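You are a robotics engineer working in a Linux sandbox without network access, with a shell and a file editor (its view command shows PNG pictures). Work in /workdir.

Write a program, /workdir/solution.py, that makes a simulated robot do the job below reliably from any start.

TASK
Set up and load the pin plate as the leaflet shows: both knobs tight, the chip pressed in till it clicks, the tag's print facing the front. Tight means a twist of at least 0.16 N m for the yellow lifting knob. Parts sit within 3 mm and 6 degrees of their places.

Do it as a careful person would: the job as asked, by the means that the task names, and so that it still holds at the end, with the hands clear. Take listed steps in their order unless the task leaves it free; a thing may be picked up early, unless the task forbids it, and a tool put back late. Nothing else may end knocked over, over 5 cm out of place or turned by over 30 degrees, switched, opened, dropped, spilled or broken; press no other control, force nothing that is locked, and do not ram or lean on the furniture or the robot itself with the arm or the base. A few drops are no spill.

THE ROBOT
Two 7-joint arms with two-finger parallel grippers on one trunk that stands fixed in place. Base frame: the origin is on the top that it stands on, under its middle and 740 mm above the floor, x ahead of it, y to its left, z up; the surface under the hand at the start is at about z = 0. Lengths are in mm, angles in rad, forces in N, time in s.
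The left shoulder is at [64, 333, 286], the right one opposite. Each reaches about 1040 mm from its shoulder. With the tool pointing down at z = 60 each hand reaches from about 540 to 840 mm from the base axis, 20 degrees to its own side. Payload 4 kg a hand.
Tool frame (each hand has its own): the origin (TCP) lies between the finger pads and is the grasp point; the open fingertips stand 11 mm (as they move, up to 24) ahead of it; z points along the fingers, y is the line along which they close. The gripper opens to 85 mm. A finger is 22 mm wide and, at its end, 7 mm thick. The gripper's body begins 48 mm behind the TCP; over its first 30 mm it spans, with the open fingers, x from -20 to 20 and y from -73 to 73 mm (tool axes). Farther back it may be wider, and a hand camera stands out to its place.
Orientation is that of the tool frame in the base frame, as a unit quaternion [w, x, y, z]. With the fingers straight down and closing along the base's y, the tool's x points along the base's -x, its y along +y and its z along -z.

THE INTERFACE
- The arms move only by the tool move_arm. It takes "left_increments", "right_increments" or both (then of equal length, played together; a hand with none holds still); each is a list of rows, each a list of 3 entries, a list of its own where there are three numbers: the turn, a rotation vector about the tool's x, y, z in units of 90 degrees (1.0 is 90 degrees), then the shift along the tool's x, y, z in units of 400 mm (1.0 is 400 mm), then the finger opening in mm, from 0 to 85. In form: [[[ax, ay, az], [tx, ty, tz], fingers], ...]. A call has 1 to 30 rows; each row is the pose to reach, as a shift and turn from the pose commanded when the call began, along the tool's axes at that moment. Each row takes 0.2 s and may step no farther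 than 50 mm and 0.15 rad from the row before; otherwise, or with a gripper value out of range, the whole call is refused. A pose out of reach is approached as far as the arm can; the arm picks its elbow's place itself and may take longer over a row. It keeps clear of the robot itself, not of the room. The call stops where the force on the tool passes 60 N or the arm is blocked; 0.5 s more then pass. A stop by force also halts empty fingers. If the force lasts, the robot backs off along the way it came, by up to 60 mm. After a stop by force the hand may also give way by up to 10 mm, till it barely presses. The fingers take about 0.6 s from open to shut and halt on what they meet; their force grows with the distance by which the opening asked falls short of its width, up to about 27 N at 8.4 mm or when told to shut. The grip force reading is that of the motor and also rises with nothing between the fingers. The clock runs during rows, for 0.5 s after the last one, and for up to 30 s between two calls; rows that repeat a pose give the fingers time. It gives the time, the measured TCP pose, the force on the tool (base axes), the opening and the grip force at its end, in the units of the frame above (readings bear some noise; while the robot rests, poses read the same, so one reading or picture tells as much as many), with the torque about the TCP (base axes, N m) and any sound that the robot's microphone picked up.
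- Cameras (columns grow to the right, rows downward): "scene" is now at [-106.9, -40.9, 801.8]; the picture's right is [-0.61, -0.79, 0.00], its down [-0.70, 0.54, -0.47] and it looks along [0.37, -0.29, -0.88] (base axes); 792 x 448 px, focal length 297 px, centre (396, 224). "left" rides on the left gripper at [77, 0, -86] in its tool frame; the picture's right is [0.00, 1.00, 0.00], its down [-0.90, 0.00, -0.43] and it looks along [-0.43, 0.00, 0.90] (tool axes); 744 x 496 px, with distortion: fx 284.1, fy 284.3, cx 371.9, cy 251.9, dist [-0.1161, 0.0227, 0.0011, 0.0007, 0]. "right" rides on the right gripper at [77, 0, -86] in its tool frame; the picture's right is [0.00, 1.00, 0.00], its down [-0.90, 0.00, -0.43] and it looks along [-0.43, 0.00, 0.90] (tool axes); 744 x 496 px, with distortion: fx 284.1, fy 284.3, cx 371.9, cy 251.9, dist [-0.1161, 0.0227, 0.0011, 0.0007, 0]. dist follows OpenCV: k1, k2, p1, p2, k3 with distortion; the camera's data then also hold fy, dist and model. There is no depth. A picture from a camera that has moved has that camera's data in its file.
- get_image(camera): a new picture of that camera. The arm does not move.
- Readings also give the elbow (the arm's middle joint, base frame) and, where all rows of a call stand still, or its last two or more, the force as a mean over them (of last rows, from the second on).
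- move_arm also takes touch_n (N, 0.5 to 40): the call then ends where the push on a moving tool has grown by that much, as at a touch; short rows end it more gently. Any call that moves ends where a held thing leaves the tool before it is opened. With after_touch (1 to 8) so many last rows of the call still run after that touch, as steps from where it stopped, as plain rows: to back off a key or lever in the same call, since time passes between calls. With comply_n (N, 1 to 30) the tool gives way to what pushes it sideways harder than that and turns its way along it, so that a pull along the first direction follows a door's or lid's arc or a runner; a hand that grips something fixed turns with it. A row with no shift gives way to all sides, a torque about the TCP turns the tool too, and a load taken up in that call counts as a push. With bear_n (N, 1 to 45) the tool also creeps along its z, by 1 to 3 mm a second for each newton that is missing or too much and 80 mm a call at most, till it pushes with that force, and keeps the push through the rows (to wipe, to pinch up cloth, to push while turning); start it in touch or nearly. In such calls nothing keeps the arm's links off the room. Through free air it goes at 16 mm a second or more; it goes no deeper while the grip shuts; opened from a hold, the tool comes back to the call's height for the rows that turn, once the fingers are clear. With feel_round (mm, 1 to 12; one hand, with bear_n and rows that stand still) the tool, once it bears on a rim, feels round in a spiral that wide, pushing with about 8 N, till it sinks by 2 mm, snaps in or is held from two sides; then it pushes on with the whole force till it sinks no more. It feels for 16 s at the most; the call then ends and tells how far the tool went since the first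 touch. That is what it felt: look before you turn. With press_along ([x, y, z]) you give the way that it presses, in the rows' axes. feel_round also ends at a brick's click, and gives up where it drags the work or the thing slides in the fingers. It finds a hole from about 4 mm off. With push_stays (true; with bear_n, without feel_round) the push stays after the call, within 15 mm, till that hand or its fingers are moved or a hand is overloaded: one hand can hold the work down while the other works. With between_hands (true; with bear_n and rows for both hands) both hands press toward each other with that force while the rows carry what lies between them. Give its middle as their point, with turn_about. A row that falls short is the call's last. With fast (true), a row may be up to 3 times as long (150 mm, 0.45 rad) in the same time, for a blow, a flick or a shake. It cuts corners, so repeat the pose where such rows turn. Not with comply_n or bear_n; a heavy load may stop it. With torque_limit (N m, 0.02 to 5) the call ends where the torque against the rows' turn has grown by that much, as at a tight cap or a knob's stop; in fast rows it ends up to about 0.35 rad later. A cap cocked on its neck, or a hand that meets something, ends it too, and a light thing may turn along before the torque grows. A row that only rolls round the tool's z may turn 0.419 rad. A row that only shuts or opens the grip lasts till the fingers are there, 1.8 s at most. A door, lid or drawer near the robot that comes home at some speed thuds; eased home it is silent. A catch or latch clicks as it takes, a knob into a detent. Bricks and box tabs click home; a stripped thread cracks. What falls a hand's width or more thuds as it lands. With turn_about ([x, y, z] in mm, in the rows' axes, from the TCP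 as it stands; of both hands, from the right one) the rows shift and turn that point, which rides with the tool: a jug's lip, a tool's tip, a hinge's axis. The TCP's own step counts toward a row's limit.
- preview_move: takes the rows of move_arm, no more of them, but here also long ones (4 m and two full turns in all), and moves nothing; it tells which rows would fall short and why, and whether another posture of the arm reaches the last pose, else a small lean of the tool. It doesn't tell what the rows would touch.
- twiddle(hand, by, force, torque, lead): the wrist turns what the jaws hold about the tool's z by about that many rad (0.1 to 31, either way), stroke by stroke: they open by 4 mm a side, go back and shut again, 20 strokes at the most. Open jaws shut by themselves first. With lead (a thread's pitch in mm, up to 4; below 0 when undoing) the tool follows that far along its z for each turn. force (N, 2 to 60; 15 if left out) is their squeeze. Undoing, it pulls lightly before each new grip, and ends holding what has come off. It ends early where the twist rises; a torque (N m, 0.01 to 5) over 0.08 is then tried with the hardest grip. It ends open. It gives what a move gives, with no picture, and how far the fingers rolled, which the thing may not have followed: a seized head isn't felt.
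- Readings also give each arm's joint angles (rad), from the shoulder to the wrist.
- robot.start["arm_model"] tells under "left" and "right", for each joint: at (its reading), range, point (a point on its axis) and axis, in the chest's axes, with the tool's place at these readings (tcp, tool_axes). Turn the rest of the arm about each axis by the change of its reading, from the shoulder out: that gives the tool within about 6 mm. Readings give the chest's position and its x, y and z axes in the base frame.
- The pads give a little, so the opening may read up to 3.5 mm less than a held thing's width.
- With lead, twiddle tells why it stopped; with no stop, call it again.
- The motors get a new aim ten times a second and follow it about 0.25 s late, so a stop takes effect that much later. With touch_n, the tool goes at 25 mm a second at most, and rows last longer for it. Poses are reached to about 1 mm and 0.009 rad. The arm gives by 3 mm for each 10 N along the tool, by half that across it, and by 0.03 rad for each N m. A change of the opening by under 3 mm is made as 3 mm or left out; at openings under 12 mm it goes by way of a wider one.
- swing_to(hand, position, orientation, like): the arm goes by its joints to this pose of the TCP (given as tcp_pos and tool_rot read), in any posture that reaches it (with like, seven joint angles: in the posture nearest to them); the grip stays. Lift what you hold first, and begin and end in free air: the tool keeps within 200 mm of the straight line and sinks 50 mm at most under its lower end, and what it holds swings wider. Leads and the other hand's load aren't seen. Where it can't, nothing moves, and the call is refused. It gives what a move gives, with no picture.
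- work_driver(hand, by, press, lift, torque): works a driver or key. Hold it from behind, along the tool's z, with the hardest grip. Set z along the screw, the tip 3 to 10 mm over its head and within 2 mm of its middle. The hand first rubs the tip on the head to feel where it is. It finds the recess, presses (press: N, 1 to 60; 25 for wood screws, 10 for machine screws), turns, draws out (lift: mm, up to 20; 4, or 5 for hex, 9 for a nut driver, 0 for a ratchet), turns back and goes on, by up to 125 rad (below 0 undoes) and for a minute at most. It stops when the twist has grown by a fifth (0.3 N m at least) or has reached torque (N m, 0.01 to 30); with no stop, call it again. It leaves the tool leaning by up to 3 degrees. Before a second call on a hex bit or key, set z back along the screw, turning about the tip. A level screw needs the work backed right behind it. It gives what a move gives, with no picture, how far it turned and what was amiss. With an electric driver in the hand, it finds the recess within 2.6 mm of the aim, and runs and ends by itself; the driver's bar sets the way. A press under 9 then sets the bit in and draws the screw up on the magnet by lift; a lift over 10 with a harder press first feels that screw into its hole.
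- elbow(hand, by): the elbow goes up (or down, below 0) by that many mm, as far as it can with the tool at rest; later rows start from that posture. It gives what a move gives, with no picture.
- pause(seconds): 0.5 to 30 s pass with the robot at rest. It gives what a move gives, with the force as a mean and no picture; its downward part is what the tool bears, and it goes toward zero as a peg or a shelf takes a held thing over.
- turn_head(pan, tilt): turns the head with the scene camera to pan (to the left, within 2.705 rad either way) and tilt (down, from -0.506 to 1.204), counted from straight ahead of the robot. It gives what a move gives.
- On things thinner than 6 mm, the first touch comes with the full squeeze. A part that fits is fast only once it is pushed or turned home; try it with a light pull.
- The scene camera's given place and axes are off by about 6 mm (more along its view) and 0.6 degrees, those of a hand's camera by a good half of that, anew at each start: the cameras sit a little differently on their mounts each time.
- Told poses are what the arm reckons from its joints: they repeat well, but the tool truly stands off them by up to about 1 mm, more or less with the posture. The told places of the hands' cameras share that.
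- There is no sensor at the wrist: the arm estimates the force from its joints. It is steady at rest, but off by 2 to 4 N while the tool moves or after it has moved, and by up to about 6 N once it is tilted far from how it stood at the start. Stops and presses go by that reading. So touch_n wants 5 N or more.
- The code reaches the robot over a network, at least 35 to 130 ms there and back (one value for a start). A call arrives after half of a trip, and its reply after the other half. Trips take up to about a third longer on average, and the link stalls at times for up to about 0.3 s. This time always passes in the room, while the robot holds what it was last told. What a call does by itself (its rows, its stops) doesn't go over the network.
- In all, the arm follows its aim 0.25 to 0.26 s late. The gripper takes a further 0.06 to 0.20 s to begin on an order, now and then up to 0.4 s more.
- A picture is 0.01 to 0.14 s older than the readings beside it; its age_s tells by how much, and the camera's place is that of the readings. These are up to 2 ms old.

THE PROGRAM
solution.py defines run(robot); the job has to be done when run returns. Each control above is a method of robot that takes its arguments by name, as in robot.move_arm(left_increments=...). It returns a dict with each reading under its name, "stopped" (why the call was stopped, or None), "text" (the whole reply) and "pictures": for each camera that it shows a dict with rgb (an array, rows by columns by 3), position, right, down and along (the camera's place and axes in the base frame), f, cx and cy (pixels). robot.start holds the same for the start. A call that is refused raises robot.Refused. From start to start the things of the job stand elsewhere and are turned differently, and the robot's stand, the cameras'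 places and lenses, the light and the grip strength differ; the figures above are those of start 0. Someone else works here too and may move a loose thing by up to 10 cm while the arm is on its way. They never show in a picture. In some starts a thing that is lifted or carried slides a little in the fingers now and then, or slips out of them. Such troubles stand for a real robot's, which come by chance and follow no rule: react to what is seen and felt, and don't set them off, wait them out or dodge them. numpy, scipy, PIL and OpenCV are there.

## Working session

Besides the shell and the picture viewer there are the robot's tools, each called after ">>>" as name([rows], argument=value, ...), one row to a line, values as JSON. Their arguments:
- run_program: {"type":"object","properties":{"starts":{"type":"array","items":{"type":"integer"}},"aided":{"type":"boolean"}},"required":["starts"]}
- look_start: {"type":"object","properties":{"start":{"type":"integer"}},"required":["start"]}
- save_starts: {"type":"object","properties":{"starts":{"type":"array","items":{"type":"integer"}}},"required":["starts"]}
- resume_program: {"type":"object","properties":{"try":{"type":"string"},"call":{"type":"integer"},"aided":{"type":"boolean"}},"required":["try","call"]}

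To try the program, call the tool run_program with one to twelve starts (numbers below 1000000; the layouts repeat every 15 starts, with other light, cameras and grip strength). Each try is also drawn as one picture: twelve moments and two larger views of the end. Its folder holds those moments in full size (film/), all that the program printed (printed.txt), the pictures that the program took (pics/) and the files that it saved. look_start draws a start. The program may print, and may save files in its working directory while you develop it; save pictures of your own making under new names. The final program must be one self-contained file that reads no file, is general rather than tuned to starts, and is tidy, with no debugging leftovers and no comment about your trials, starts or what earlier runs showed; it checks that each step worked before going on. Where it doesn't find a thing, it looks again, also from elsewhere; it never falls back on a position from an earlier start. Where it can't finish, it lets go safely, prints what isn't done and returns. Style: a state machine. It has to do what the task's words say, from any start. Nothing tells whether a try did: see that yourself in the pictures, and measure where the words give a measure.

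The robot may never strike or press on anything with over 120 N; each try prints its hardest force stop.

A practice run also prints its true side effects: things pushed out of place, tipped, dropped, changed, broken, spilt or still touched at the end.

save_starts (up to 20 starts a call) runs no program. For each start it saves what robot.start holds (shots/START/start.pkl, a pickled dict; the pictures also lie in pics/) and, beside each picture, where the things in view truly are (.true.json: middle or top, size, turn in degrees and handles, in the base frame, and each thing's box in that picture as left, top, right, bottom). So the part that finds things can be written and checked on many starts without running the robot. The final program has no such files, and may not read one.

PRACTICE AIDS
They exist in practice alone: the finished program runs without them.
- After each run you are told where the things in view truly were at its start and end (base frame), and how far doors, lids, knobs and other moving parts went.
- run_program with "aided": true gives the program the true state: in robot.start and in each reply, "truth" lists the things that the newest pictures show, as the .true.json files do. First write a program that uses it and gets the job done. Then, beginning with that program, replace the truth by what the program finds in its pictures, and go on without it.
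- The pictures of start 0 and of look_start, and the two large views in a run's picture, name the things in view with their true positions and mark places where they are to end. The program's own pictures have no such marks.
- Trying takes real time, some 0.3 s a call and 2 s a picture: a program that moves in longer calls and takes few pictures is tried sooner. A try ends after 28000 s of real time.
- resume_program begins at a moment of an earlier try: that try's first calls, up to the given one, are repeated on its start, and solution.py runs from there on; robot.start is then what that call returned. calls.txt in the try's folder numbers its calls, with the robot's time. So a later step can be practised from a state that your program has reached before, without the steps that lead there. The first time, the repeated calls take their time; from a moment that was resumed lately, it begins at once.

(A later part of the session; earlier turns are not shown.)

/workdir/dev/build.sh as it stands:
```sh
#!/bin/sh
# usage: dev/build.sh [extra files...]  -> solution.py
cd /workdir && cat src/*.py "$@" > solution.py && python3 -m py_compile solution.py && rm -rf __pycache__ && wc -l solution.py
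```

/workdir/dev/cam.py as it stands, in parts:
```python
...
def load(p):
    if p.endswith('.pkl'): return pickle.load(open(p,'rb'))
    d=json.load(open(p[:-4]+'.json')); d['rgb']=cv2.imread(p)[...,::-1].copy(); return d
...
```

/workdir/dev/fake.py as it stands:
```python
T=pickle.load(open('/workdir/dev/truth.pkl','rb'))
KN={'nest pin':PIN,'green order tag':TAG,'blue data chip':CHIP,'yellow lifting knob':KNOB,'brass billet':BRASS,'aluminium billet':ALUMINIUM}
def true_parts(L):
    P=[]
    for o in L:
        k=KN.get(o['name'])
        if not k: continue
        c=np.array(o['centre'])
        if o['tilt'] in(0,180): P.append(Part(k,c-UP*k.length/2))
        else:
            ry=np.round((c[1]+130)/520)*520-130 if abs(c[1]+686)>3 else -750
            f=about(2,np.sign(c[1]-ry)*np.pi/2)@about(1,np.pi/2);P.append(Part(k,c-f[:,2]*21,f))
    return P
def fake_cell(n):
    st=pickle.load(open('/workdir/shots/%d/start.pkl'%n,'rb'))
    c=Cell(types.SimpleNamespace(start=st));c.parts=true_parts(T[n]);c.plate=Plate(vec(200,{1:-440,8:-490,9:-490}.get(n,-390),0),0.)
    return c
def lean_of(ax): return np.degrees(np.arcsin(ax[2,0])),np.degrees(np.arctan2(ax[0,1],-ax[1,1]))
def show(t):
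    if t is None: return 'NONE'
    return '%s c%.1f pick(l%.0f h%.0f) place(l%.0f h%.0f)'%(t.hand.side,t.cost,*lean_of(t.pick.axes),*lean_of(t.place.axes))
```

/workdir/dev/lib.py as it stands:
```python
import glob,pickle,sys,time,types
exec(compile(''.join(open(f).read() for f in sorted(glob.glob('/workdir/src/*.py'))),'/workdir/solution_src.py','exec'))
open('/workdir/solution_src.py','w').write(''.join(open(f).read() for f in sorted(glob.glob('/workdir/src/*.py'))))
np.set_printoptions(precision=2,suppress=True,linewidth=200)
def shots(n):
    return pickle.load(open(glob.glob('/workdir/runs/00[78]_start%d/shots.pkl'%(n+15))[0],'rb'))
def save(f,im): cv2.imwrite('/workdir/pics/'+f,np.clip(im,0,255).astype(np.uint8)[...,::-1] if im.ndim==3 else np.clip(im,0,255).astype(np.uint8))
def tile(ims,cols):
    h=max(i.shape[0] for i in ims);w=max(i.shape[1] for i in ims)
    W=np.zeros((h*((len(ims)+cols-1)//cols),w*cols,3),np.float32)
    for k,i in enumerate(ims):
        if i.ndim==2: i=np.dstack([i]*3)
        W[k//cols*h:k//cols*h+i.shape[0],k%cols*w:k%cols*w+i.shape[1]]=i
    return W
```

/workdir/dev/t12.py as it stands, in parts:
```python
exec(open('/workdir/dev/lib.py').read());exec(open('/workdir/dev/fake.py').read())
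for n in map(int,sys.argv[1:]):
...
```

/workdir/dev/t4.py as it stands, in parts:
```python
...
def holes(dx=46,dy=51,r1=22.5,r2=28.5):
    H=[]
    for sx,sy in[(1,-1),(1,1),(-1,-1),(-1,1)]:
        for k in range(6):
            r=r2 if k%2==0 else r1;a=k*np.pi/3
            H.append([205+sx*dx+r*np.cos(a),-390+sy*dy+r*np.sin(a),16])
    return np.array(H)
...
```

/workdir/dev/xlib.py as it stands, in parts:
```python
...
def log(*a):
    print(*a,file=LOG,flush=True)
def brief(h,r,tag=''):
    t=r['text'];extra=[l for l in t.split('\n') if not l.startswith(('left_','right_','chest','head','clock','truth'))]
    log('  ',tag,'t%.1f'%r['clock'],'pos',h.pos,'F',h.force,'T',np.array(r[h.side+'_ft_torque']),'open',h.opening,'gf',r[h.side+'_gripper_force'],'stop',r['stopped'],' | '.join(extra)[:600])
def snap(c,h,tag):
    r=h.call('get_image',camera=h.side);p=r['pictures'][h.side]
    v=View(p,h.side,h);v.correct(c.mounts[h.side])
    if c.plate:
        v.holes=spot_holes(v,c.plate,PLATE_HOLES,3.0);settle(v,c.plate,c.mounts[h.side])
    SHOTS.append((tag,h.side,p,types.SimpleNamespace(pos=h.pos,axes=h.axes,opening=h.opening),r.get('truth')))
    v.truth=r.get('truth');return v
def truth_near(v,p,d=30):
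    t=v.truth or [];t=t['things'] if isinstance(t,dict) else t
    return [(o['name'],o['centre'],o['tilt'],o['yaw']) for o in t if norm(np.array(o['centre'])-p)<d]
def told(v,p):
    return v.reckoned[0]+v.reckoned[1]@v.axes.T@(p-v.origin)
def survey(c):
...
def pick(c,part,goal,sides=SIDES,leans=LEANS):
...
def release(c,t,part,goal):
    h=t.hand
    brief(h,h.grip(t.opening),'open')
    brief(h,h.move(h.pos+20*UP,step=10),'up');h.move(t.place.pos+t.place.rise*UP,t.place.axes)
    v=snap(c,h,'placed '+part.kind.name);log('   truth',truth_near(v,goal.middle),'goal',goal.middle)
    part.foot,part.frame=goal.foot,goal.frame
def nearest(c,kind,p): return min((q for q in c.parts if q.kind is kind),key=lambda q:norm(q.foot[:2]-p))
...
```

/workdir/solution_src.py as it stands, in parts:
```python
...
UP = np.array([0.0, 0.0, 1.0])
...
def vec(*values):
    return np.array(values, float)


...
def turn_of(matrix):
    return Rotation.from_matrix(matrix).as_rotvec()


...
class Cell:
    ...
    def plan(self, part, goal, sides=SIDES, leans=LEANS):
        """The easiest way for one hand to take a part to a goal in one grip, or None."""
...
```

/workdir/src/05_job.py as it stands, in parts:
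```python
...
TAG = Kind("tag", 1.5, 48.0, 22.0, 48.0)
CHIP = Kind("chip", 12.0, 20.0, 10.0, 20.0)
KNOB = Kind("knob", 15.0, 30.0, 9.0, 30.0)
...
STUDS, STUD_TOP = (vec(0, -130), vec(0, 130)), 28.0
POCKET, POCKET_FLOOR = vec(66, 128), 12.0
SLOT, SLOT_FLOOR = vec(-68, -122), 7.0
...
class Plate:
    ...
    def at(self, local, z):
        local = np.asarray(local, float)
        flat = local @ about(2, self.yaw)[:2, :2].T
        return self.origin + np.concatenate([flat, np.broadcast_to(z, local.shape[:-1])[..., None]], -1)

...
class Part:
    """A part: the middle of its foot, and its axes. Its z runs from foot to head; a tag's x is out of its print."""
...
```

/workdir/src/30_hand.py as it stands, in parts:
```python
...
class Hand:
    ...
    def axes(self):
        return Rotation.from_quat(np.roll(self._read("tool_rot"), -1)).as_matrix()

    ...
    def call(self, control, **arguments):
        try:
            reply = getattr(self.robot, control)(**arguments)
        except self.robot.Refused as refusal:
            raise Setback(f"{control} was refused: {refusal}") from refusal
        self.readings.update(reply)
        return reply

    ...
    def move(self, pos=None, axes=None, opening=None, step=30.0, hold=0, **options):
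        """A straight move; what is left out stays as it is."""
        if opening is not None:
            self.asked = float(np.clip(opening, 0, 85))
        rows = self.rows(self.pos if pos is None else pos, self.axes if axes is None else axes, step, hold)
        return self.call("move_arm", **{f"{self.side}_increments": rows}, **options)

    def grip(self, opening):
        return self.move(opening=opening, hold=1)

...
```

```bash
cd /workdir && cut -c1-330 runs/009_start0/log.txt
```

```text
Plate(origin=array([ 200.45, -388.93,   -0.16]), yaw=np.float64(0.0004129509338147879)) {'right': array([ 3.56,  2.24, -2.63, -0.  , -0.  , -0.  ]), 'left': array([ 2.72, -3.31,  0.71,  0.  ,  0.  ,  0.  ])}
pin [ 214.35 -146.93    3.84] [ 275.13 -336.9     7.84] left c1.3 pick(l12 h-30) place(l12 h-45) [-8.  0. 40.]
   bias [-0.29  0.14 -0.03] 18
   down1 t39.7 pos [ 213.7 -147.1   69.8] F [-0.2  0.5 -0.2] T [-0.12 -0.06  0.02] open 24.9 gf 0.1 stop None left joints allow a turn about the tool's z of: [4.887, -2.793]
   down2 t41.5 pos [ 213.5 -146.1   44.4] F [ 0.7 -1.6 -0.3] T [ 0.24 -0.08  0.23] open 24.9 gf 0.1 stop None left joints allow a turn about the tool's z of: [4.887, -2.793]
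   err [-0.14  0.45 -0.19] [0.13 0.08 0.17]
   grip t42.7 pos [ 214.1 -146.9   44.7] F [ 0.6 -1.7 -0.8] T [ 0.13 -0.05  0.15] open 12.0 gf 26.8 stop None left joints allow a turn about the tool's z of: [4.887, -2.793]
   lift1 t44.1 pos [ 213.6 -146.    64.8] F [-0.7  0.7 -3.3] T [-0.11 -0.27 -0.07] open 12.0 gf 26.7 stop None left joints allow a turn about the tool's z of: [4.887, -2.793]
   lift2 t45.1 pos [ 213.7 -146.3  121.1] F [ 0.  -0.7 -2.1] T [ 0.09 -0.21  0.02] open 12.0 gf 27.0 stop None left joints allow a turn about the tool's z of: [4.887, -2.793]
   truth [('nest pin', [214.0, -147.0, 101.0], 0, 90.0)] expected [ 214.09 -146.54  101.31]
   bias [-0.5   0.27 -0.29] 14 truth [('nest pin', [275.0, -338.0, 101.0], 0, 75.0)] expected [ 275.31 -337.08  100.61]
   down1 t49.6 pos [ 274.  -336.4   66.1] F [-0.1 -1.7  0.2] T [ 0.26 -0.01  0.16] open 12.0 gf 26.3 stop None left joints allow a turn about the tool's z of: [4.014, -2.967]
   err [-0.28 -0.12  0.76] [ 0.06  0.04 -0.4 ]
   bias [-0.42  0.21 -0.03] 12
   insert t51.4 pos [ 274.6 -336.9   48.4] F [-1.9  0.3  4.2] T [-0.04 -0.17  0.17] open 12.0 gf 26.6 stop None left joints allow a turn about the tool's z of: [4.014, -2.967]
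   err [ 0.32 -0.62  0.06]
   pause t52.5 pos [ 274.6 -336.9   48.4] F [-1.9  0.2  4.4] T [-0.02 -0.17  0.18] open 12.0 gf 27.1 stop None 
   open t54.4 pos [ 274.6 -336.9   48.3] F [-1.1 -0.2  0.4] T [ 0.   -0.18  0.17] open 23.6 gf 0.0 stop None left joints allow a turn about the tool's z of: [4.014, -2.967]
   up t55.6 pos [ 273.8 -335.6   66.4] F [ 1.7  0.4 -0.8] T [-0.03  0.21 -0.04] open 23.6 gf 0.0 stop None left joints allow a turn about the tool's z of: [4.014, -2.967]
   truth [('nest pin', [275.0, -338.0, 29.0], 0, 75.0)] goal [ 275.13 -336.9    28.84]
pin [ 250.35 -146.91    3.84] [ 232.07 -312.06    7.84] left c0.9 pick(l0 h-45) place(l0 h-45) [ 0.  0. 39.]
   bias [-0.31  0.19 -0.26] 10
   down1 t62.1 pos [ 249.6 -146.    66.7] F [ 0.8 -0.1 -0.3] T [ 0.   -0.02  0.05] open 23.6 gf 0.1 stop None left joints allow a turn about the tool's z of: [4.189, -3.316]
   down2 t63.9 pos [ 250.3 -146.5   42.1] F [ 0.6 -0.1  0.5] T [0.07 0.04 0.17] open 23.6 gf 0.0 stop None left joints allow a turn about the tool's z of: [4.363, -3.316]
   err [ 0.26  0.22 -0.48] [-0.06  0.15  0.08]
   grip t65.1 pos [ 250.2 -146.4   42.1] F [ 0.5 -0.6  0.8] T [0.12 0.04 0.11] open 12.0 gf 26.2 stop None left joints allow a turn about the tool's z of: [4.363, -3.316]
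   lift1 t66.5 pos [ 250.8 -147.2   62.6] F [ 0.   0.6 -2.1] T [-0.16 -0.01  0.04] open 12.0 gf 26.8 stop None left joints allow a turn about the tool's z of: [4.189, -3.316]
   lift2 t67.5 pos [ 249.1 -146.   118.5] F [ 1.6  0.4 -0.3] T [-0.03  0.18  0.  ] open 12.0 gf 26.5 stop None left joints allow a turn about the tool's z of: [4.189, -3.316]
   truth [('nest pin', [249.0, -147.0, 102.0], 0, 90.0)] expected [ 249.07 -145.99  100.5 ]
   bias [-0.32  0.1  -0.1 ] 23 truth [('nest pin', [232.0, -313.0, 102.0], 0, 90.0)] expected [ 231.67 -311.89  100.9 ]
   down1 t71.6 pos [ 233.3 -312.3   64.2] F [ 0.9 -0.2  0. ] T [0.04 0.11 0.09] open 12.0 gf 26.5 stop None left joints allow a turn about the tool's z of: [3.84, -2.793]
   err [ 0.55 -0.34  0.46] [-0.11  0.04  0.08]
   bias [-0.42 -0.05 -0.2 ] 17
   insert t73.3 pos [ 232.2 -312.7   56.6] F [-0.4  0.3  0.8] T [ 0.09 -0.02  0.08] open 12.0 gf 27.6 stop stopped in row 4 (left hand): the force on the tool changed by as much as was asked; the commanded pose now lies on the row's line, as far along as the tool got left joints allow a turn about the tool's z of: [3.84, -2.793]
   err [-0.55 -0.74  9.86]
   pause t74.4 pos [ 232.5 -311.9   56.9] F [-1.  -0.6  0.8] T [0.08 0.   0.06] open 12.0 gf 26.8 stop None 
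   feel t77.3 pos [ 231.5 -312.1   46. ] F [-0.2  1.2  0.8] T [-0.04  0.15  0.1 ] open 12.0 gf 26.9 stop stopped in row 2 (left hand): it sank and bears again, or is held from two sides; the commanded pose is now the measured one left joints allow a turn about the tool's z of: [4.014, -2.793] | the left tool went since the first
   err [-1.25 -0.14 -0.74]
   open t78.7 pos [ 231.5 -312.2   45.9] F [ 0.8  0.2 -0.4] T [-0.06  0.03  0.09] open 23.6 gf 0.0 stop None left joints allow a turn about the tool's z of: [4.014, -2.793]
   up t80.0 pos [ 231.3 -312.8   65.8] F [ 0.2  1.  -1.5] T [-0.07  0.05 -0.18] open 23.6 gf 0.0 stop None left joints allow a turn about the tool's z of: [3.84, -2.793]
   truth [('nest pin', [232.0, -313.0, 29.0], 0, 90.0)] goal [ 232.07 -312.06   28.84]
pin [ 214.33 -110.93    3.84] [ 232.09 -361.77    7.84] left c1.0 pick(l-24 h0) place(l-24 h60) [15.  0. 39.]
   bias [ 0. -0.  0.] 3
   down1 t86.8 pos [ 216.7 -111.    70. ] F [ 1.9 -0.8  0.7] T [ 0.05  0.26 -0.02] open 23.6 gf 0.1 stop None left joints allow a turn about the tool's z of: [5.061, -2.793]
   down2 t88.5 pos [ 216.3 -111.5   46.3] F [ 2.5 -2.1  1.7] T [ 0.23  0.19 -0.09] open 23.6 gf 0.0 stop None left joints allow a turn about the tool's z of: [4.887, -2.793]
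   err [-0.19 -0.57  0.73] [ 0.09 -0.35 -0.14]
   grip t90.0 pos [ 216.2 -111.4   46. ] F [ 2.5 -2.   1.7] T [ 0.22  0.18 -0.08] open 12.0 gf 27.3 stop None left joints allow a turn about the tool's z of: [4.887, -2.793]
   lift1 t91.3 pos [ 216.  -111.1   66.2] F [ 1.9 -1.1  0.6] T [ 0.11  0.28 -0.24] open 12.0 gf 26.7 stop None left joints allow a turn about the tool's z of: [5.061, -2.793]
   lift2 t92.4 pos [ 217.1 -110.7  122.2] F [ 2.6 -1.1 -0.9] T [ 0.2   0.43 -0.1 ] open 12.0 gf 26.8 stop None left joints allow a turn about the tool's z of: [5.061, -2.618]
   truth [('nest pin', [215.0, -111.0, 101.0], 0, 90.0)] expected [ 215.11 -110.66  101.45]
   bias [ 0.03 -0.03 -0.  ] 20 truth [('nest pin', [232.0, -362.0, 101.0], 1, 150.0)] expected [ 231.85 -361.92  100.28]
   down1 t98.8 pos [ 235.7 -359.7   67.2] F [ 0.9 -0.5  2. ] T [ 0.19  0.09 -0.12] open 12.0 gf 27.0 stop None left joints allow a turn about the tool's z of: [5.76, -1.222]
   err [0.5  0.23 0.64] [ 0.12 -0.3   0.4 ]
   bias [ 0.2   0.1  -0.02] 11
   insert t100.6 pos [ 235.2 -360.6   61.4] F [0.2 0.2 1.7] T [ 0.02 -0.04  0.06] open 12.0 gf 26.6 stop stopped in row 5 (left hand): the force on the tool changed by as much as was asked; the commanded pose now lies on the row's line, as far along as the tool got left joints allow a turn about the tool's z of: [5.76, -1.396] |
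   err [-0.   -0.67 11.84]
   pause t101.8 pos [ 235.6 -359.7   61.6] F [0.4 0.1 1.7] T [ 0.07 -0.07  0.02] open 12.0 gf 26.7 stop None 
   feel t106.4 pos [ 233.5 -359.5   49.8] F [-1.  -0.1  3.4] T [ 0.2  -0.07  0.1 ] open 12.0 gf 26.9 stop stopped in row 2 (left hand): it sank and bears again, or is held from two sides; the commanded pose is now the measured one left joints allow a turn about the tool's z of: [5.76, -1.396] | the left tool went since the first
   err [-1.7   0.43  0.24]
   open t107.8 pos [ 233.5 -359.5   49.6] F [-0.7  0.   3. ] T [ 0.2 -0.1  0.1] open 23.6 gf 0.1 stop None left joints allow a turn about the tool's z of: [5.76, -1.396]
   up t108.8 pos [ 233.7 -359.3   69.8] F [ 0.6 -0.4  1.3] T [ 0.19  0.07 -0.12] open 23.6 gf 0.1 stop None left joints allow a turn about the tool's z of: [5.76, -1.396]
   truth [('nest pin', [232.0, -363.0, 29.0], 0, 150.0)] goal [ 232.09 -361.77   28.84]
pin [ 214.55 -630.93    3.84] [ 223.77 -440.92    7.84] right c1.2 pick(l-24 h-45) place(l-24 h-30) [15.  0. 39.]
   bias [-0.  0. -0.] 2
   down1 t129.4 pos [ 216.7 -632.7   70.9] F [-0.9  0.4  1.3] T [-0.14 -0.21 -0.11] open 23.9 gf 0.0 stop None right joints allow a turn about the tool's z of: [4.538, -4.014]
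   down2 t131.2 pos [ 215.9 -632.9   45.3] F [-0.8  0.8 -0.4] T [-0.15 -0.14 -0.11] open 23.9 gf 0.1 stop None right joints allow a turn about the tool's z of: [4.538, -4.014]
   err [-0.18 -0.45 -0.27] [-0.   -0.04  0.41]
   grip t132.8 pos [ 215.9 -632.9   45.4] F [-1.2  0.2  0.8] T [-0.17 -0.21 -0.14] open 12.0 gf 26.9 stop None right joints allow a turn about the tool's z of: [4.538, -4.014]
   lift1 t134.2 pos [ 215.8 -633.    65.5] F [-1.1 -0.1 -1.3] T [ 0.03 -0.19 -0.13] open 12.0 gf 26.8 stop None right joints allow a turn about the tool's z of: [4.538, -4.014]
   lift2 t135.2 pos [ 216.1 -632.1  122. ] F [-0.4  0.4 -0.7] T [ 0.03 -0.03 -0.06] open 12.0 gf 26.7 stop None right joints allow a turn about the tool's z of: [4.538, -4.014]
   truth [('nest pin', [214.0, -631.0, 102.0], 0, 90.0)] expected [ 214.58 -630.58  101.27]
   bias [-0.38 -0.26 -0.17] 22 truth [('nest pin', [224.0, -441.0, 101.0], 0, 105.0)] expected [ 223.49 -440.59  100.58]
   down1 t138.5 pos [ 225.3 -442.1   67.1] F [0.  0.4 1.8] T [-0.12 -0.1   0.07] open 12.0 gf 26.4 stop None right joints allow a turn about the tool's z of: [4.712, -4.712]
   err [0.04 0.16 0.7 ] [-0.09 -0.05 -0.45]
   bias [-0.12 -0.35  0.14] 10
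   insert t140.6 pos [ 225.4 -442.7   49.5] F [-1.4 -0.3  1.3] T [-0.13 -0.13 -0.08] open 12.0 gf 27.0 stop stopped in row 5 (right hand): the force on the tool changed by as much as was asked; the commanded pose now lies on the row's line, as far along as the tool got right joints allow a turn about the tool's z of: [4.712, -4.
   err [ 0.14 -0.44  0.1 ]
   pause t141.7 pos [ 225.4 -442.7   49.5] F [-1.3 -0.1  1. ] T [-0.14 -0.11 -0.07] open 12.0 gf 26.7 stop None 
   open t143.1 pos [ 225.4 -442.7   49.4] F [-1.2  0.   0.9] T [-0.13 -0.12 -0.06] open 23.6 gf 0.2 stop None right joints allow a turn about the tool's z of: [4.712, -4.712]
   up t144.3 pos [ 225.  -442.8   69.3] F [-0.2  0.  -1.6] T [-0.02  0.02 -0.09] open 23.6 gf 0.1 stop None right joints allow a turn about the tool's z of: [4.712, -4.712]
   truth [('nest pin', [224.0, -442.0, 29.0], 0, 105.0)] goal [ 223.77 -440.92   28.84]
pin [ 250.55 -630.91    3.84] [ 257.83 -460.57    7.84] right c1.2 pick(l-24 h-30) place(l-24 h-30) [15.  0. 39.]
   bias [-0.  0. -0.] 3
   down1 t150.3 pos [ 252.6 -632.6   70.3] F [-0.3  0.2  2. ] T [-0.13 -0.26  0.04] open 23.6 gf 0.0 stop None right joints allow a turn about the tool's z of: [4.538, -3.84]
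   down2 t152.1 pos [ 252.4 -631.7   46. ] F [-1.3  1.7  0.4] T [-0.25 -0.17  0.04] open 23.6 gf 0.0 stop None right joints allow a turn about the tool's z of: [4.538, -3.84]
   err [-0.02  0.29  0.43] [ 0.11 -0.13 -0.01]
   grip t153.3 pos [ 252.2 -632.3   45.9] F [-1.8 -0.9  0.9] T [-0.29 -0.03  0.05] open 12.0 gf 26.5 stop None right joints allow a turn about the tool's z of: [4.538, -3.84]
   lift1 t154.6 pos [ 252.4 -631.6   65.6] F [-0.1  0.2 -0.4] T [-0.05 -0.04 -0.13] open 11.6 gf 26.7 stop None right joints allow a turn about the tool's z of: [4.538, -3.84]
   lift2 t155.7 pos [ 252.5 -631.5  121.8] F [ 0.5 -0.7  0.1] T [ 0.09  0.02 -0.04] open 11.6 gf 26.9 stop None right joints allow a turn about the tool's z of: [4.712, -3.84]
   truth [('nest pin', [251.0, -631.0, 97.0], 0, 94.0)] expected [ 250.68 -630.38  101.07]
   bias [-0.15 -0.29  0.15] 17 truth [('nest pin', [258.0, -461.0, 97.0], 0, 94.0)] expected [ 257.92 -460.76  100.97]
   down1 t158.7 pos [ 259.9 -461.5   66.5] F [-1.5  0.3 -0.4] T [-0.08 -0.25 -0.09] open 11.6 gf 26.5 stop None right joints allow a turn about the tool's z of: [4.538, -4.538]
   err [-0.65  0.44 -0.21] [ 0.05  0.26 -0.21]
   bias [ 0.  0. -0.] 3
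   insert t160.7 pos [ 259.5 -462.4   54.2] F [-2.3 -1.9  1. ] T [0.01 0.03 0.11] open 11.6 gf 26.9 stop stopped in row 5 (right hand): the force on the tool changed by as much as was asked; the commanded pose now lies on the row's line, as far along as the tool got right joints allow a turn about the tool's z of: [4.538, -4.538
   err [-1.05 -0.46  4.49]
   pause t161.8 pos [ 259.6 -462.5   54.2] F [-3.4 -1.3  1. ] T [0.01 0.04 0.11] open 11.6 gf 27.1 stop None 
   feel t169.1 pos [ 259.1 -463.6   54.1] F [0.2 1.9 0.7] T [ 0.01 -0.08 -0.05] open 11.6 gf 26.8 stop stopped in row 2 (right hand): it sank and bears again, or is held from two sides; the commanded pose is now the measured one right joints allow a turn about the tool's z of: [4.538, -4.538] | the right tool went since the firs
   err [-1.45 -1.66  4.39]
   open t170.6 pos [ 259.  -463.6   54.1] F [-0.4  0.7 -0.1] T [-0.02 -0.06 -0.05] open 23.6 gf 0.0 stop None right joints allow a turn about the tool's z of: [4.538, -4.538]
   up t171.7 pos [ 258.7 -463.5   74.5] F [-0.9 -0.5 -1. ] T [ 0.17 -0.11 -0.1 ] open 23.6 gf 0.0 stop None right joints allow a turn about the tool's z of: [4.712, -4.538]
   truth [('nest pin', [257.0, -462.0, 29.0], 0, 95.0)] goal [ 257.83 -460.57   28.84]
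pin [ 214.56 -666.93    3.84] [ 257.81 -421.25    7.84] right c1.2 pick(l-24 h0) place(l-24 h30) [15.  0. 39.]
   bias [-0.19 -0.3  -0.23] 4
   down1 t178.2 pos [ 216.9 -667.    70.4] F [-0.1  0.2  2.1] T [0. 0. 0.] open 23.6 gf 0.1 stop None right joints allow a turn about the tool's z of: [5.236, -3.142]
   down2 t179.9 pos [ 216.3 -667.    45.8] F [-0.5  0.8  0.5] T [-0.02 -0.15 -0.02] open 23.6 gf 0.0 stop None right joints allow a turn about the tool's z of: [5.061, -3.142]
   err [-0.23  0.23  0.47] [-0.38  0.24 -0.15]
   grip t181.3 pos [ 216.5 -667.2   46. ] F [ 0.5 -0.4  1.3] T [ 0.08 -0.06 -0.06] open 12.0 gf 27.0 stop None right joints allow a turn about the tool's z of: [5.061, -3.142]
   lift1 t182.7 pos [ 216.7 -667.3   65.7] F [-0.6 -0.2  0. ] T [ 0.08  0.01 -0.11] open 12.0 gf 26.9 stop None right joints allow a turn about the tool's z of: [5.061, -3.142]
   lift2 t183.7 pos [ 216.9 -667.2  121.6] F [-0.9  0.6 -0.6] T [-0.01 -0.03 -0.07] open 12.0 gf 26.7 stop None right joints allow a turn about the tool's z of: [5.236, -3.316]
   truth [('nest pin', [215.0, -667.0, 101.0], 1, 90.0)] expected [ 214.69 -667.33  100.88]
   bias [-0.16 -0.58 -0.08] 22 truth [('nest pin', [258.0, -421.0, 101.0], 0, 120.0)] expected [ 257.57 -421.12  101.27]
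   down1 t187.8 pos [ 259.7 -420.7   66.2] F [-0.3 -0.9  0.2] T [0.07 0.18 0.02] open 12.0 gf 27.0 stop None right joints allow a turn about the tool's z of: [5.411, -4.014]
   err [ 0.17  0.05 -0.28] [-0.15 -0.23  0.28]
   bias [-0.1  -0.39 -0.22] 10
   insert t190.0 pos [ 259.2 -421.2   50. ] F [-0.7 -1.1  0.7] T [ 0.19 -0.01 -0.09] open 12.0 gf 26.3 stop stopped in row 5 (right hand): the force on the tool changed by as much as was asked; the commanded pose now lies on the row's line, as far along as the tool got right joints allow a turn about the tool's z of: [5.411, -4.
   err [-0.33 -0.45  0.52]
   pause t191.1 pos [ 259.2 -421.2   50. ] F [-0.6 -1.3  0.5] T [ 0.18 -0.04 -0.08] open 12.0 gf 27.4 stop None 
   open t192.5 pos [ 259.3 -421.2   49.8] F [-0.9 -0.3  0.9] T [ 0.01 -0.16 -0.07] open 23.6 gf 0.1 stop None right joints allow a turn about the tool's z of: [5.411, -4.014]
   up t193.5 pos [ 259.6 -420.4   70. ] F [-0.4 -1.  -0.4] T [ 0.03 -0.06 -0.14] open 23.6 gf 0.1 stop None right joints allow a turn about the tool's z of: [5.411, -4.014]
   truth [('nest pin', [258.0, -422.0, 29.0], 0, 120.0)] goal [ 257.81 -421.25   28.84]
```

```bash
cd /workdir && cat > dev/sh.py <<'E'
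# usage: sh.py run regex [cols scale x0 y0 x1 y1]
exec(open('/workdir/dev/lib.py').read());import re
S=pickle.load(open('/workdir/runs/%s/shots.pkl'%sys.argv[1],'rb'))
cols=int(sys.argv[3]) if len(sys.argv)>3 else 3;sc=float(sys.argv[4]) if len(sys.argv)>4 else .7
box=list(map(int,sys.argv[5:9])) or [0,0,744,496];ims=[]
for k,(tag,side,p,h,t) in enumerate(S):
    if re.search(sys.argv[2],'%d %s'%(k,tag)):
        im=cv2.resize(np.asarray(p['rgb'])[box[1]:box[3],box[0]:box[2]],None,fx=sc,fy=sc,interpolation=cv2.INTER_CUBIC if sc>1 else cv2.INTER_AREA)
        cv2.putText(im,'%d %s'%(k,tag),(4,14),0,.5,(255,0,255),1);ims.append(im)
save('m.png',tile(ims,cols))
E
python3 dev/sh.py 009_start0 '^(7|8|9|10|11|12|13|14|40|41|42|43) ' 3 0.75
```

```text
(no output)
```

View /workdir/pics/m.png

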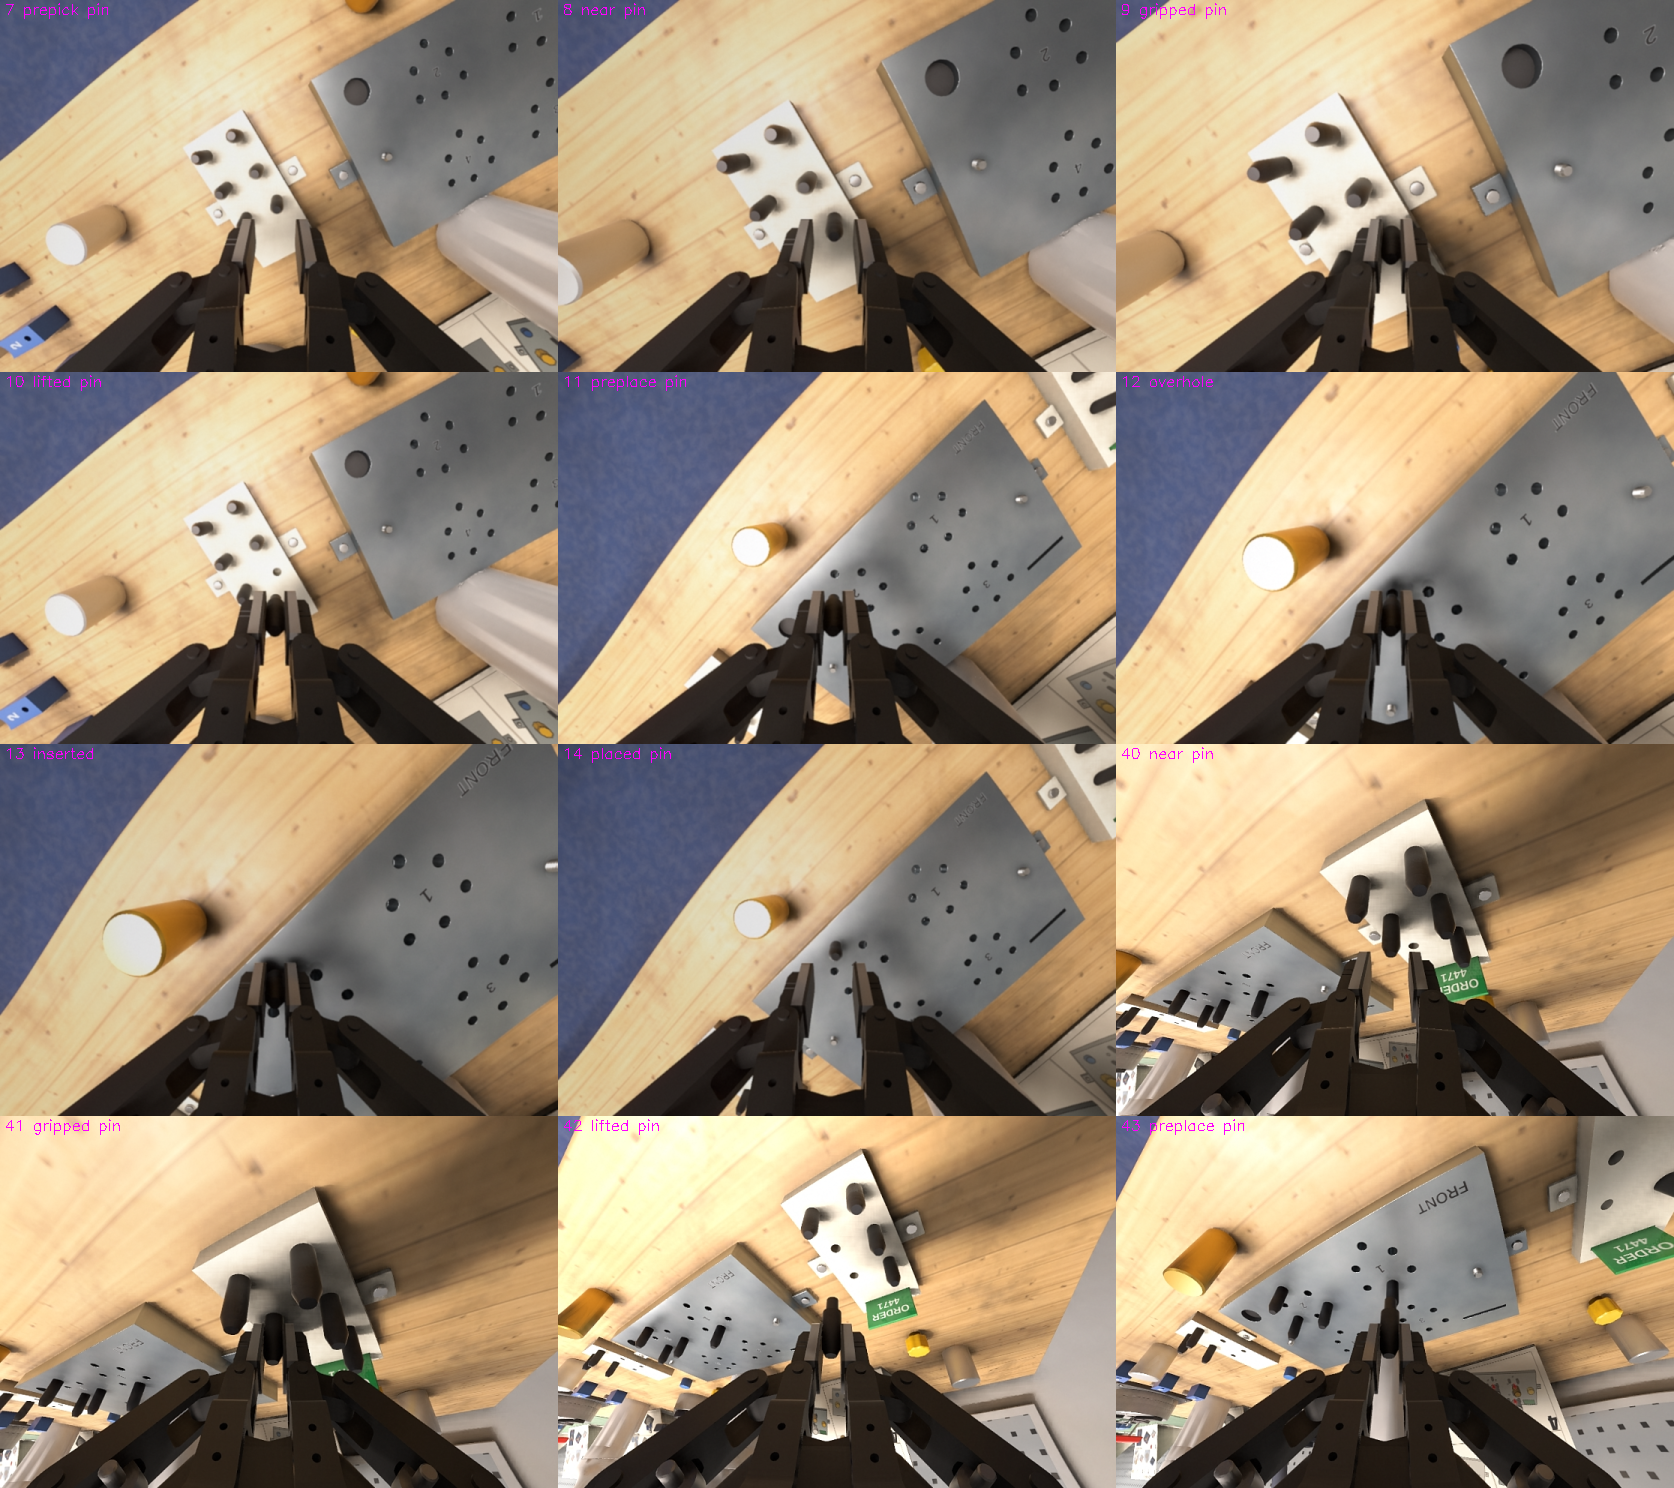

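```bash
cd /workdir && python3 - <<'E'
s=open('dev/xlib.py').read()
s=s.replace("if not l.startswith(('left_','right_','chest','head','clock','truth'))]","if not l.startswith(('left_','right_','chest','head','clock','truth','left joints','right joints'))]")
s=s.replace("' | '.join(extra)[:600])","' | '.join(extra)[:600],[k for k in r if not k.startswith(('left','right','chest','head','clock','truth','text','pictures','stopped'))])")
open('dev/xlib.py','w').write(s)
E
cat > dev/x2.py <<'E'
def run(robot):
  c=Cell(robot)
  try:
    survey(c);c.parts=true_parts(T[0]);pl=c.plate
    for p in c.parts: p.foot=pl.at(p.foot[:2]-(200,-390),p.foot[2])
    def down(t,goal,gap,over=2,n=8):
        h=t.hand;aim=t.place.pos+t.bias
        brief(h,h.move(aim+gap*UP,t.place.axes),'down1');log('   err',h.pos-aim-gap*UP,np.degrees(turn_of(h.axes@t.place.axes.T)))
        v=snap(c,h,'over');log('   bias',told(v,goal.middle)-goal.middle,len(v.holes[0]))
        brief(h,h.move(aim-over*UP,t.place.axes,touch_n=n,step=4),'insert');log('   err',h.pos-aim)
        v=snap(c,h,'inserted');log('   truth',truth_near(v,goal.middle))
        return h,aim
    def feel(h,aim,goal,n=12):
        brief(h,h.move(bear_n=n,feel_round=4,press_along=(h.axes.T@-UP).tolist(),hold=1),'feel');log('   err',h.pos-aim)
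        v=snap(c,h,'felt');log('   truth',truth_near(v,goal.middle))
    # chip
    part=nearest(c,CHIP,(0,0));goal=Part(CHIP,pl.at(POCKET,12));t=pick(c,part,goal,leans=np.radians([0,12,24]))
    h,aim=down(t,goal,14);feel(h,aim,goal)
    brief(h,h.move(h.pos-8*UP,touch_n=30,step=2),'press');log('   err',h.pos-aim)
    release(c,t,part,goal)
    h.grip(0);top=pl.at(POCKET,32)+t.bias;pos=top-h.axes@vec(0,0,24)
    brief(h,h.move(pos+15*UP),'over');brief(h,h.move(pos-10*UP,touch_n=6,step=3),'touch top');log('   err',h.pos-pos)
    brief(h,h.move(h.pos-12*UP,touch_n=35,step=2),'press top');log('   err',h.pos-pos)
    h.move(pos+60*UP);v=snap(c,h,'pressed');log('   truth',truth_near(v,goal.middle))
    # knobs
    for src,stud in(((29,-158),1),((50,-654),0)):
        part=nearest(c,KNOB,src);goal=Part(KNOB,pl.at(STUDS[stud],22))
        if c.plan(part,goal,leans=[0.]) is None: log('no plan');continue
        t=pick(c,part,goal,leans=[0.])
        h,aim=down(t,goal,12,4)
        for k in range(3):
            r=h.call('twiddle',hand=h.side,by=25,force=15,torque=0.2,lead=1.25);brief(h,r,'twiddle');log('   err',h.pos-aim)
            v=snap(c,h,'twiddled');log('   truth',truth_near(v,goal.middle))
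            if r['stopped']: break
        release(c,t,part,goal)
    # tag
    part=nearest(c,TAG,(0,0));goal=Part(TAG,pl.at(SLOT,7));t=pick(c,part,goal,leans=np.radians([12,24,36]))
    h,aim=down(t,goal,18,4);feel(h,aim,goal)
    release(c,t,part,goal)
  finally: pickle.dump(SHOTS,open('shots.pkl','wb'))
E
dev/build.sh dev/xlib.py dev/fake.py dev/x2.py
```

```text
981 solution.py
```

>>> run_program(starts=[0], aided=true)

```text
start 0: the program crashed; ended at 120 s after 85 calls; force stops 0; side effects: none; picture: runs/010_start0/film.png
truly, at the start (base frame, mm): nest pin middle [286.0, -668.0, 25.0], turned 90.0 degrees; nest pin middle [286.0, -632.0, 25.0], turned 90.0 degrees; nest pin middle [250.0, -668.0, 25.0], turned 90.0 degrees; nest pin middle [286.0, -148.0, 25.0], turned 90.0 degrees; nest pin middle [286.0, -112.0, 25.0], turned 90.0 degrees; nest pin middle [250.0, -148.0, 25.0], turned 90.0 degrees; nest pin middle [250.0, -632.0, 25.0], turned 90.0 degrees; nest pin middle [214.0, -668.0, 25.0], turned 90.0 degrees; nest pin middle [214.0, -632.0, 25.0], turned 90.0 degrees; nest pin middle [250.0, -112.0, 25.0], turned 90.0 degrees; nest pin middle [214.0, -148.0, 25.0], turned 90.0 degrees; nest pin middle [214.0, -112.0, 25.0], turned 90.0 degrees; brass billet middle [343.0, -739.0, 30.0], turned 109.0 degrees; aluminium billet middle [286.0, 40.0, 30.0], turned -28.0 degrees; aluminium billet middle [-38.0, -703.0, 30.0], turned 36.0 degrees; brass billet middle [344.0, -316.0, 30.0], turned 36.0 degrees
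truly, at the end (base frame, mm): nest pin middle [250.0, -668.0, 25.0], turned 90.0 degrees; nest pin middle [286.0, -148.0, 25.0], turned 90.0 degrees; nest pin middle [286.0, -112.0, 25.0], turned 90.0 degrees; nest pin middle [250.0, -148.0, 25.0], turned 90.0 degrees; nest pin middle [250.0, -632.0, 25.0], turned 90.0 degrees; nest pin middle [214.0, -668.0, 25.0], turned 90.0 degrees; nest pin middle [214.0, -632.0, 25.0], turned 90.0 degrees; nest pin middle [250.0, -112.0, 25.0], turned 90.0 degrees; nest pin middle [214.0, -148.0, 25.0], turned 90.0 degrees; nest pin middle [214.0, -112.0, 25.0], turned 90.0 degrees; brass billet middle [343.0, -739.0, 30.0], turned 109.0 degrees; aluminium billet middle [286.0, 40.0, 30.0], turned -28.0 degrees; aluminium billet middle [-38.0, -703.0, 30.0], turned 36.0 degrees; brass billet middle [344.0, -316.0, 30.0], turned 36.0 degrees; green order tag middle [170.0, -650.0, 27.0], turned 90.0 degrees; yellow lifting knob middle [96.0, -639.0, 15.0], turned 1.0 degrees
Traceback (most recent call last):
  File "solution.py", line 970, in run
    t=pick(c,part,goal,leans=[0.])
  File "solution.py", line 910, in pick
    c.go(h,t.place.above,np.r_[hand_balls(h.opening),t.grasp.part.balls()],part)
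    ~~~~^^^^^^^^^^^^^^^^^^^^^^^^^^^^^^^^^^^^^^^^^^^^^^^^^^^^^^^^^^^^^^^^^^^^^^^^
  File "solution.py", line 808, in go
    hand.swing(posture)
    ~~~~~~~~~~^^^^^^^^^
  File "solution.py", line 546, in swing
    raise Setback(f"the {self.side} arm did not arrive: {reply['stopped']}")
<run_path>.Setback: the right arm did not arrive: stopped (right hand): the held thing left the tool; the commanded pose is now the measured one
```

```bash
cd /workdir && cut -c1-600 runs/010_start0/log.txt | grep -v -E '^   (down1|down2|lift1|lift2|up) '
```

```text
Plate(origin=array([ 200.43, -388.83,   -0.17]), yaw=np.float64(-0.00024641513582094536)) {'right': array([ 3.58,  2.21, -2.5 , -0.  , -0.  , -0.  ]), 'left': array([ 2.8 , -3.08,  0.68,  0.  , -0.  ,  0.  ])}
chip [ 106.49 -131.81   -0.17] [ 266.46 -260.85   11.83] left c0.7 pick(l0 h-45) place(l0 h-30) [-1.  0. 34.]
   bias [-0.  0. -0.] 0
   err [ 0.3   1.51 -0.03] [ 0.07  0.47 -0.18]
   grip t42.0 pos [ 107.  -131.6   34.9] F [ 0.3 -1.   0.9] T [ 0.11 -0.01  0.08] open 23.6 gf 26.9 stop None  []
   truth [('blue data chip', [107.0, -134.0, 89.0], 180, -168.0)] expected [ 106.13 -131.72   89.8 ]
   bias [-0.26  0.03 -0.1 ] 22 truth [('blue data chip', [267.0, -262.0, 89.0], 180, -153.0)] expected [ 266.23 -260.32   89.3 ]
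   err [ 0.43 -0.08  0.57] [-0.03 -0.11  0.09]
   bias [-0.48 -0.33  0.22] 15
   insert t51.2 pos [ 267.1 -261.9   54.2] F [ 0.1 -0.5  0.4] T [0.04 0.09 0.12] open 23.6 gf 27.2 stop stopped in row 5 (left hand): the force on the tool changed by as much as was asked; the commanded pose now lies on the row's line, as far along as the tool got stopped in row 5 (left hand): the force on the tool changed by as much as was asked; the commanded pose now lies on the row's line, as far along as the tool got []
   err [ 0.03 -0.58  8.47]
   truth [('blue data chip', [268.0, -263.0, 30.0], 180, -153.0)]
   feel t54.2 pos [ 266.  -261.1   47.7] F [-1.5 -0.1 -0.5] T [ 0.03 -0.07  0.14] open 23.6 gf 27.6 stop stopped in row 2 (left hand): it sank and bears again, or is held from two sides; the commanded pose is now the measured one the left tool went since the first touch: [-1.0, 0.7, -6.6] | stopped in row 2 (left hand): it sank and bears again, or is held from two sides; the commanded pose is now the measured one ['the left tool went since the first touch']
   err [-1.07  0.22  1.97]
   truth [('blue data chip', [266.0, -262.0, 23.0], 180, -153.0)]
   press t55.8 pos [ 265.9 -261.2   47.7] F [-3.   5.2 11.6] T [ 0.2  -0.09  0.16] open 23.6 gf 26.7 stop None  []
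   err [-1.17  0.12  1.97]
   open t57.5 pos [ 265.9 -261.    47.6] F [-0.7 -0.4 -1.3] T [ 0.08 -0.19  0.12] open 36.5 gf 0.1 stop None  []
   truth [('blue data chip', [266.0, -262.0, 23.0], 180, -153.0)] goal [ 266.46 -260.85   21.83]
   over t62.3 pos [ 266.3 -260.6   69.9] F [ 0.8 -0.3  0. ] T [ 0.04 -0.03  0.18] open 0.0 gf 21.9 stop None  []
   touch top t64.5 pos [ 266.4 -261.1   56.4] F [0.5 0.6 0.8] T [0.04 0.06 0.09] open 0.0 gf 22.2 stop stopped in row 8 (left hand): the force on the tool changed by as much as was asked; the commanded pose now lies on the row's line, as far along as the tool got stopped in row 8 (left hand): the force on the tool changed by as much as was asked; the commanded pose now lies on the row's line, as far along as the tool got []
   err [ 0.14 -0.32  0.67]
   press top t66.4 pos [ 266.4 -261.3   56.3] F [-2.1  8.5 18.5] T [0.21 0.16 0.12] open 0.0 gf 16.7 stop None  []
   err [ 0.14 -0.52  0.57]
   truth [('blue data chip', [266.0, -262.0, 23.0], 180, -153.0)]
knob [  29.49 -156.79   -0.17] [ 200.46 -258.83   21.83] left c1.9 pick(l0 h0) place(l0 h15) [ 0.  0. 33.]
   bias [-0.15 -0.14  0.31] 4
   err [-0.04 -0.07 -0.04] [ 0.11 -0.34 -0.23]
   grip t77.9 pos [  29.1 -157.    32.9] F [ 0.8 -0.3 -0.2] T [0.01 0.06 0.17] open 0.0 gf 22.4 stop None  []
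   truth [] expected [  29.81 -157.2    94.8 ]
   bias [-0.33  0.25 -0.14] 20 truth [] expected [ 200.93 -258.41   95.  ]
   err [-0.33 -0.42  0.71] [-0.2  -0.26  0.17]
   bias [-0.08 -0.29  0.  ] 12
   insert t87.0 pos [ 199.8 -258.7   50.5] F [-0.2  0.3  0.6] T [-0.08 -0.01  0.15] open 0.0 gf 21.4 stop None  []
   err [-0.33 -0.12 -4.19]
   truth []
   twiddle t89.2 pos [ 200.1 -258.7   50.5] F [0.1 0.4 0.1] T [-0.08  0.01  0.16] open 0.0 gf 22.2 stop the jaws are shut, and hold nothing fingers rolled: 0.0 | strokes: 0 | stopped: the jaws are shut, and hold nothing ['fingers rolled', 'strokes']
   err [-0.03 -0.12 -4.19]
   truth []
   open t90.8 pos [ 200.6 -258.4   49.8] F [ 1.  -0.7  0.2] T [0.01 0.14 0.03] open 42.4 gf 0.1 stop None  []
   truth [] goal [ 200.46 -258.83   36.83]
knob [  50.36 -652.79   -0.17] [ 200.4  -518.83   21.83] right c2.6 pick(l0 h-30) place(l0 h45) [ 0.  0. 33.]
   bias [-0.07 -0.24 -0.28] 7
   err [ 0.21 -0.47  0.25] [-0.03 -0.11  0.2 ]
   grip t115.8 pos [  50.4 -653.6   32.9] F [-1.1  1.   0.5] T [-0.2  -0.2   0.09] open 30.4 gf 26.9 stop None  []
   truth [('yellow lifting knob', [51.0, -653.0, 95.0], 1, -2.0)] expected [  50.86 -653.15   94.7 ]
```

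```bash
cd /workdir && python3 dev/sh.py 010_start0 'knob|pressed|felt' 3 0.7; tail -12 runs/010_start0/calls.txt | cut -c1-250
```

```text
74 107.9 s move_arm
75 111.6 s swing_to
76 111.7 s get_image
77 112.8 s move_arm
78 112.9 s get_image
79 114.5 s move_arm
80 115.8 s move_arm
81 115.9 s get_image
82 117.1 s move_arm
83 118.2 s move_arm
84 118.3 s get_image
85 120.0 s swing_to
```

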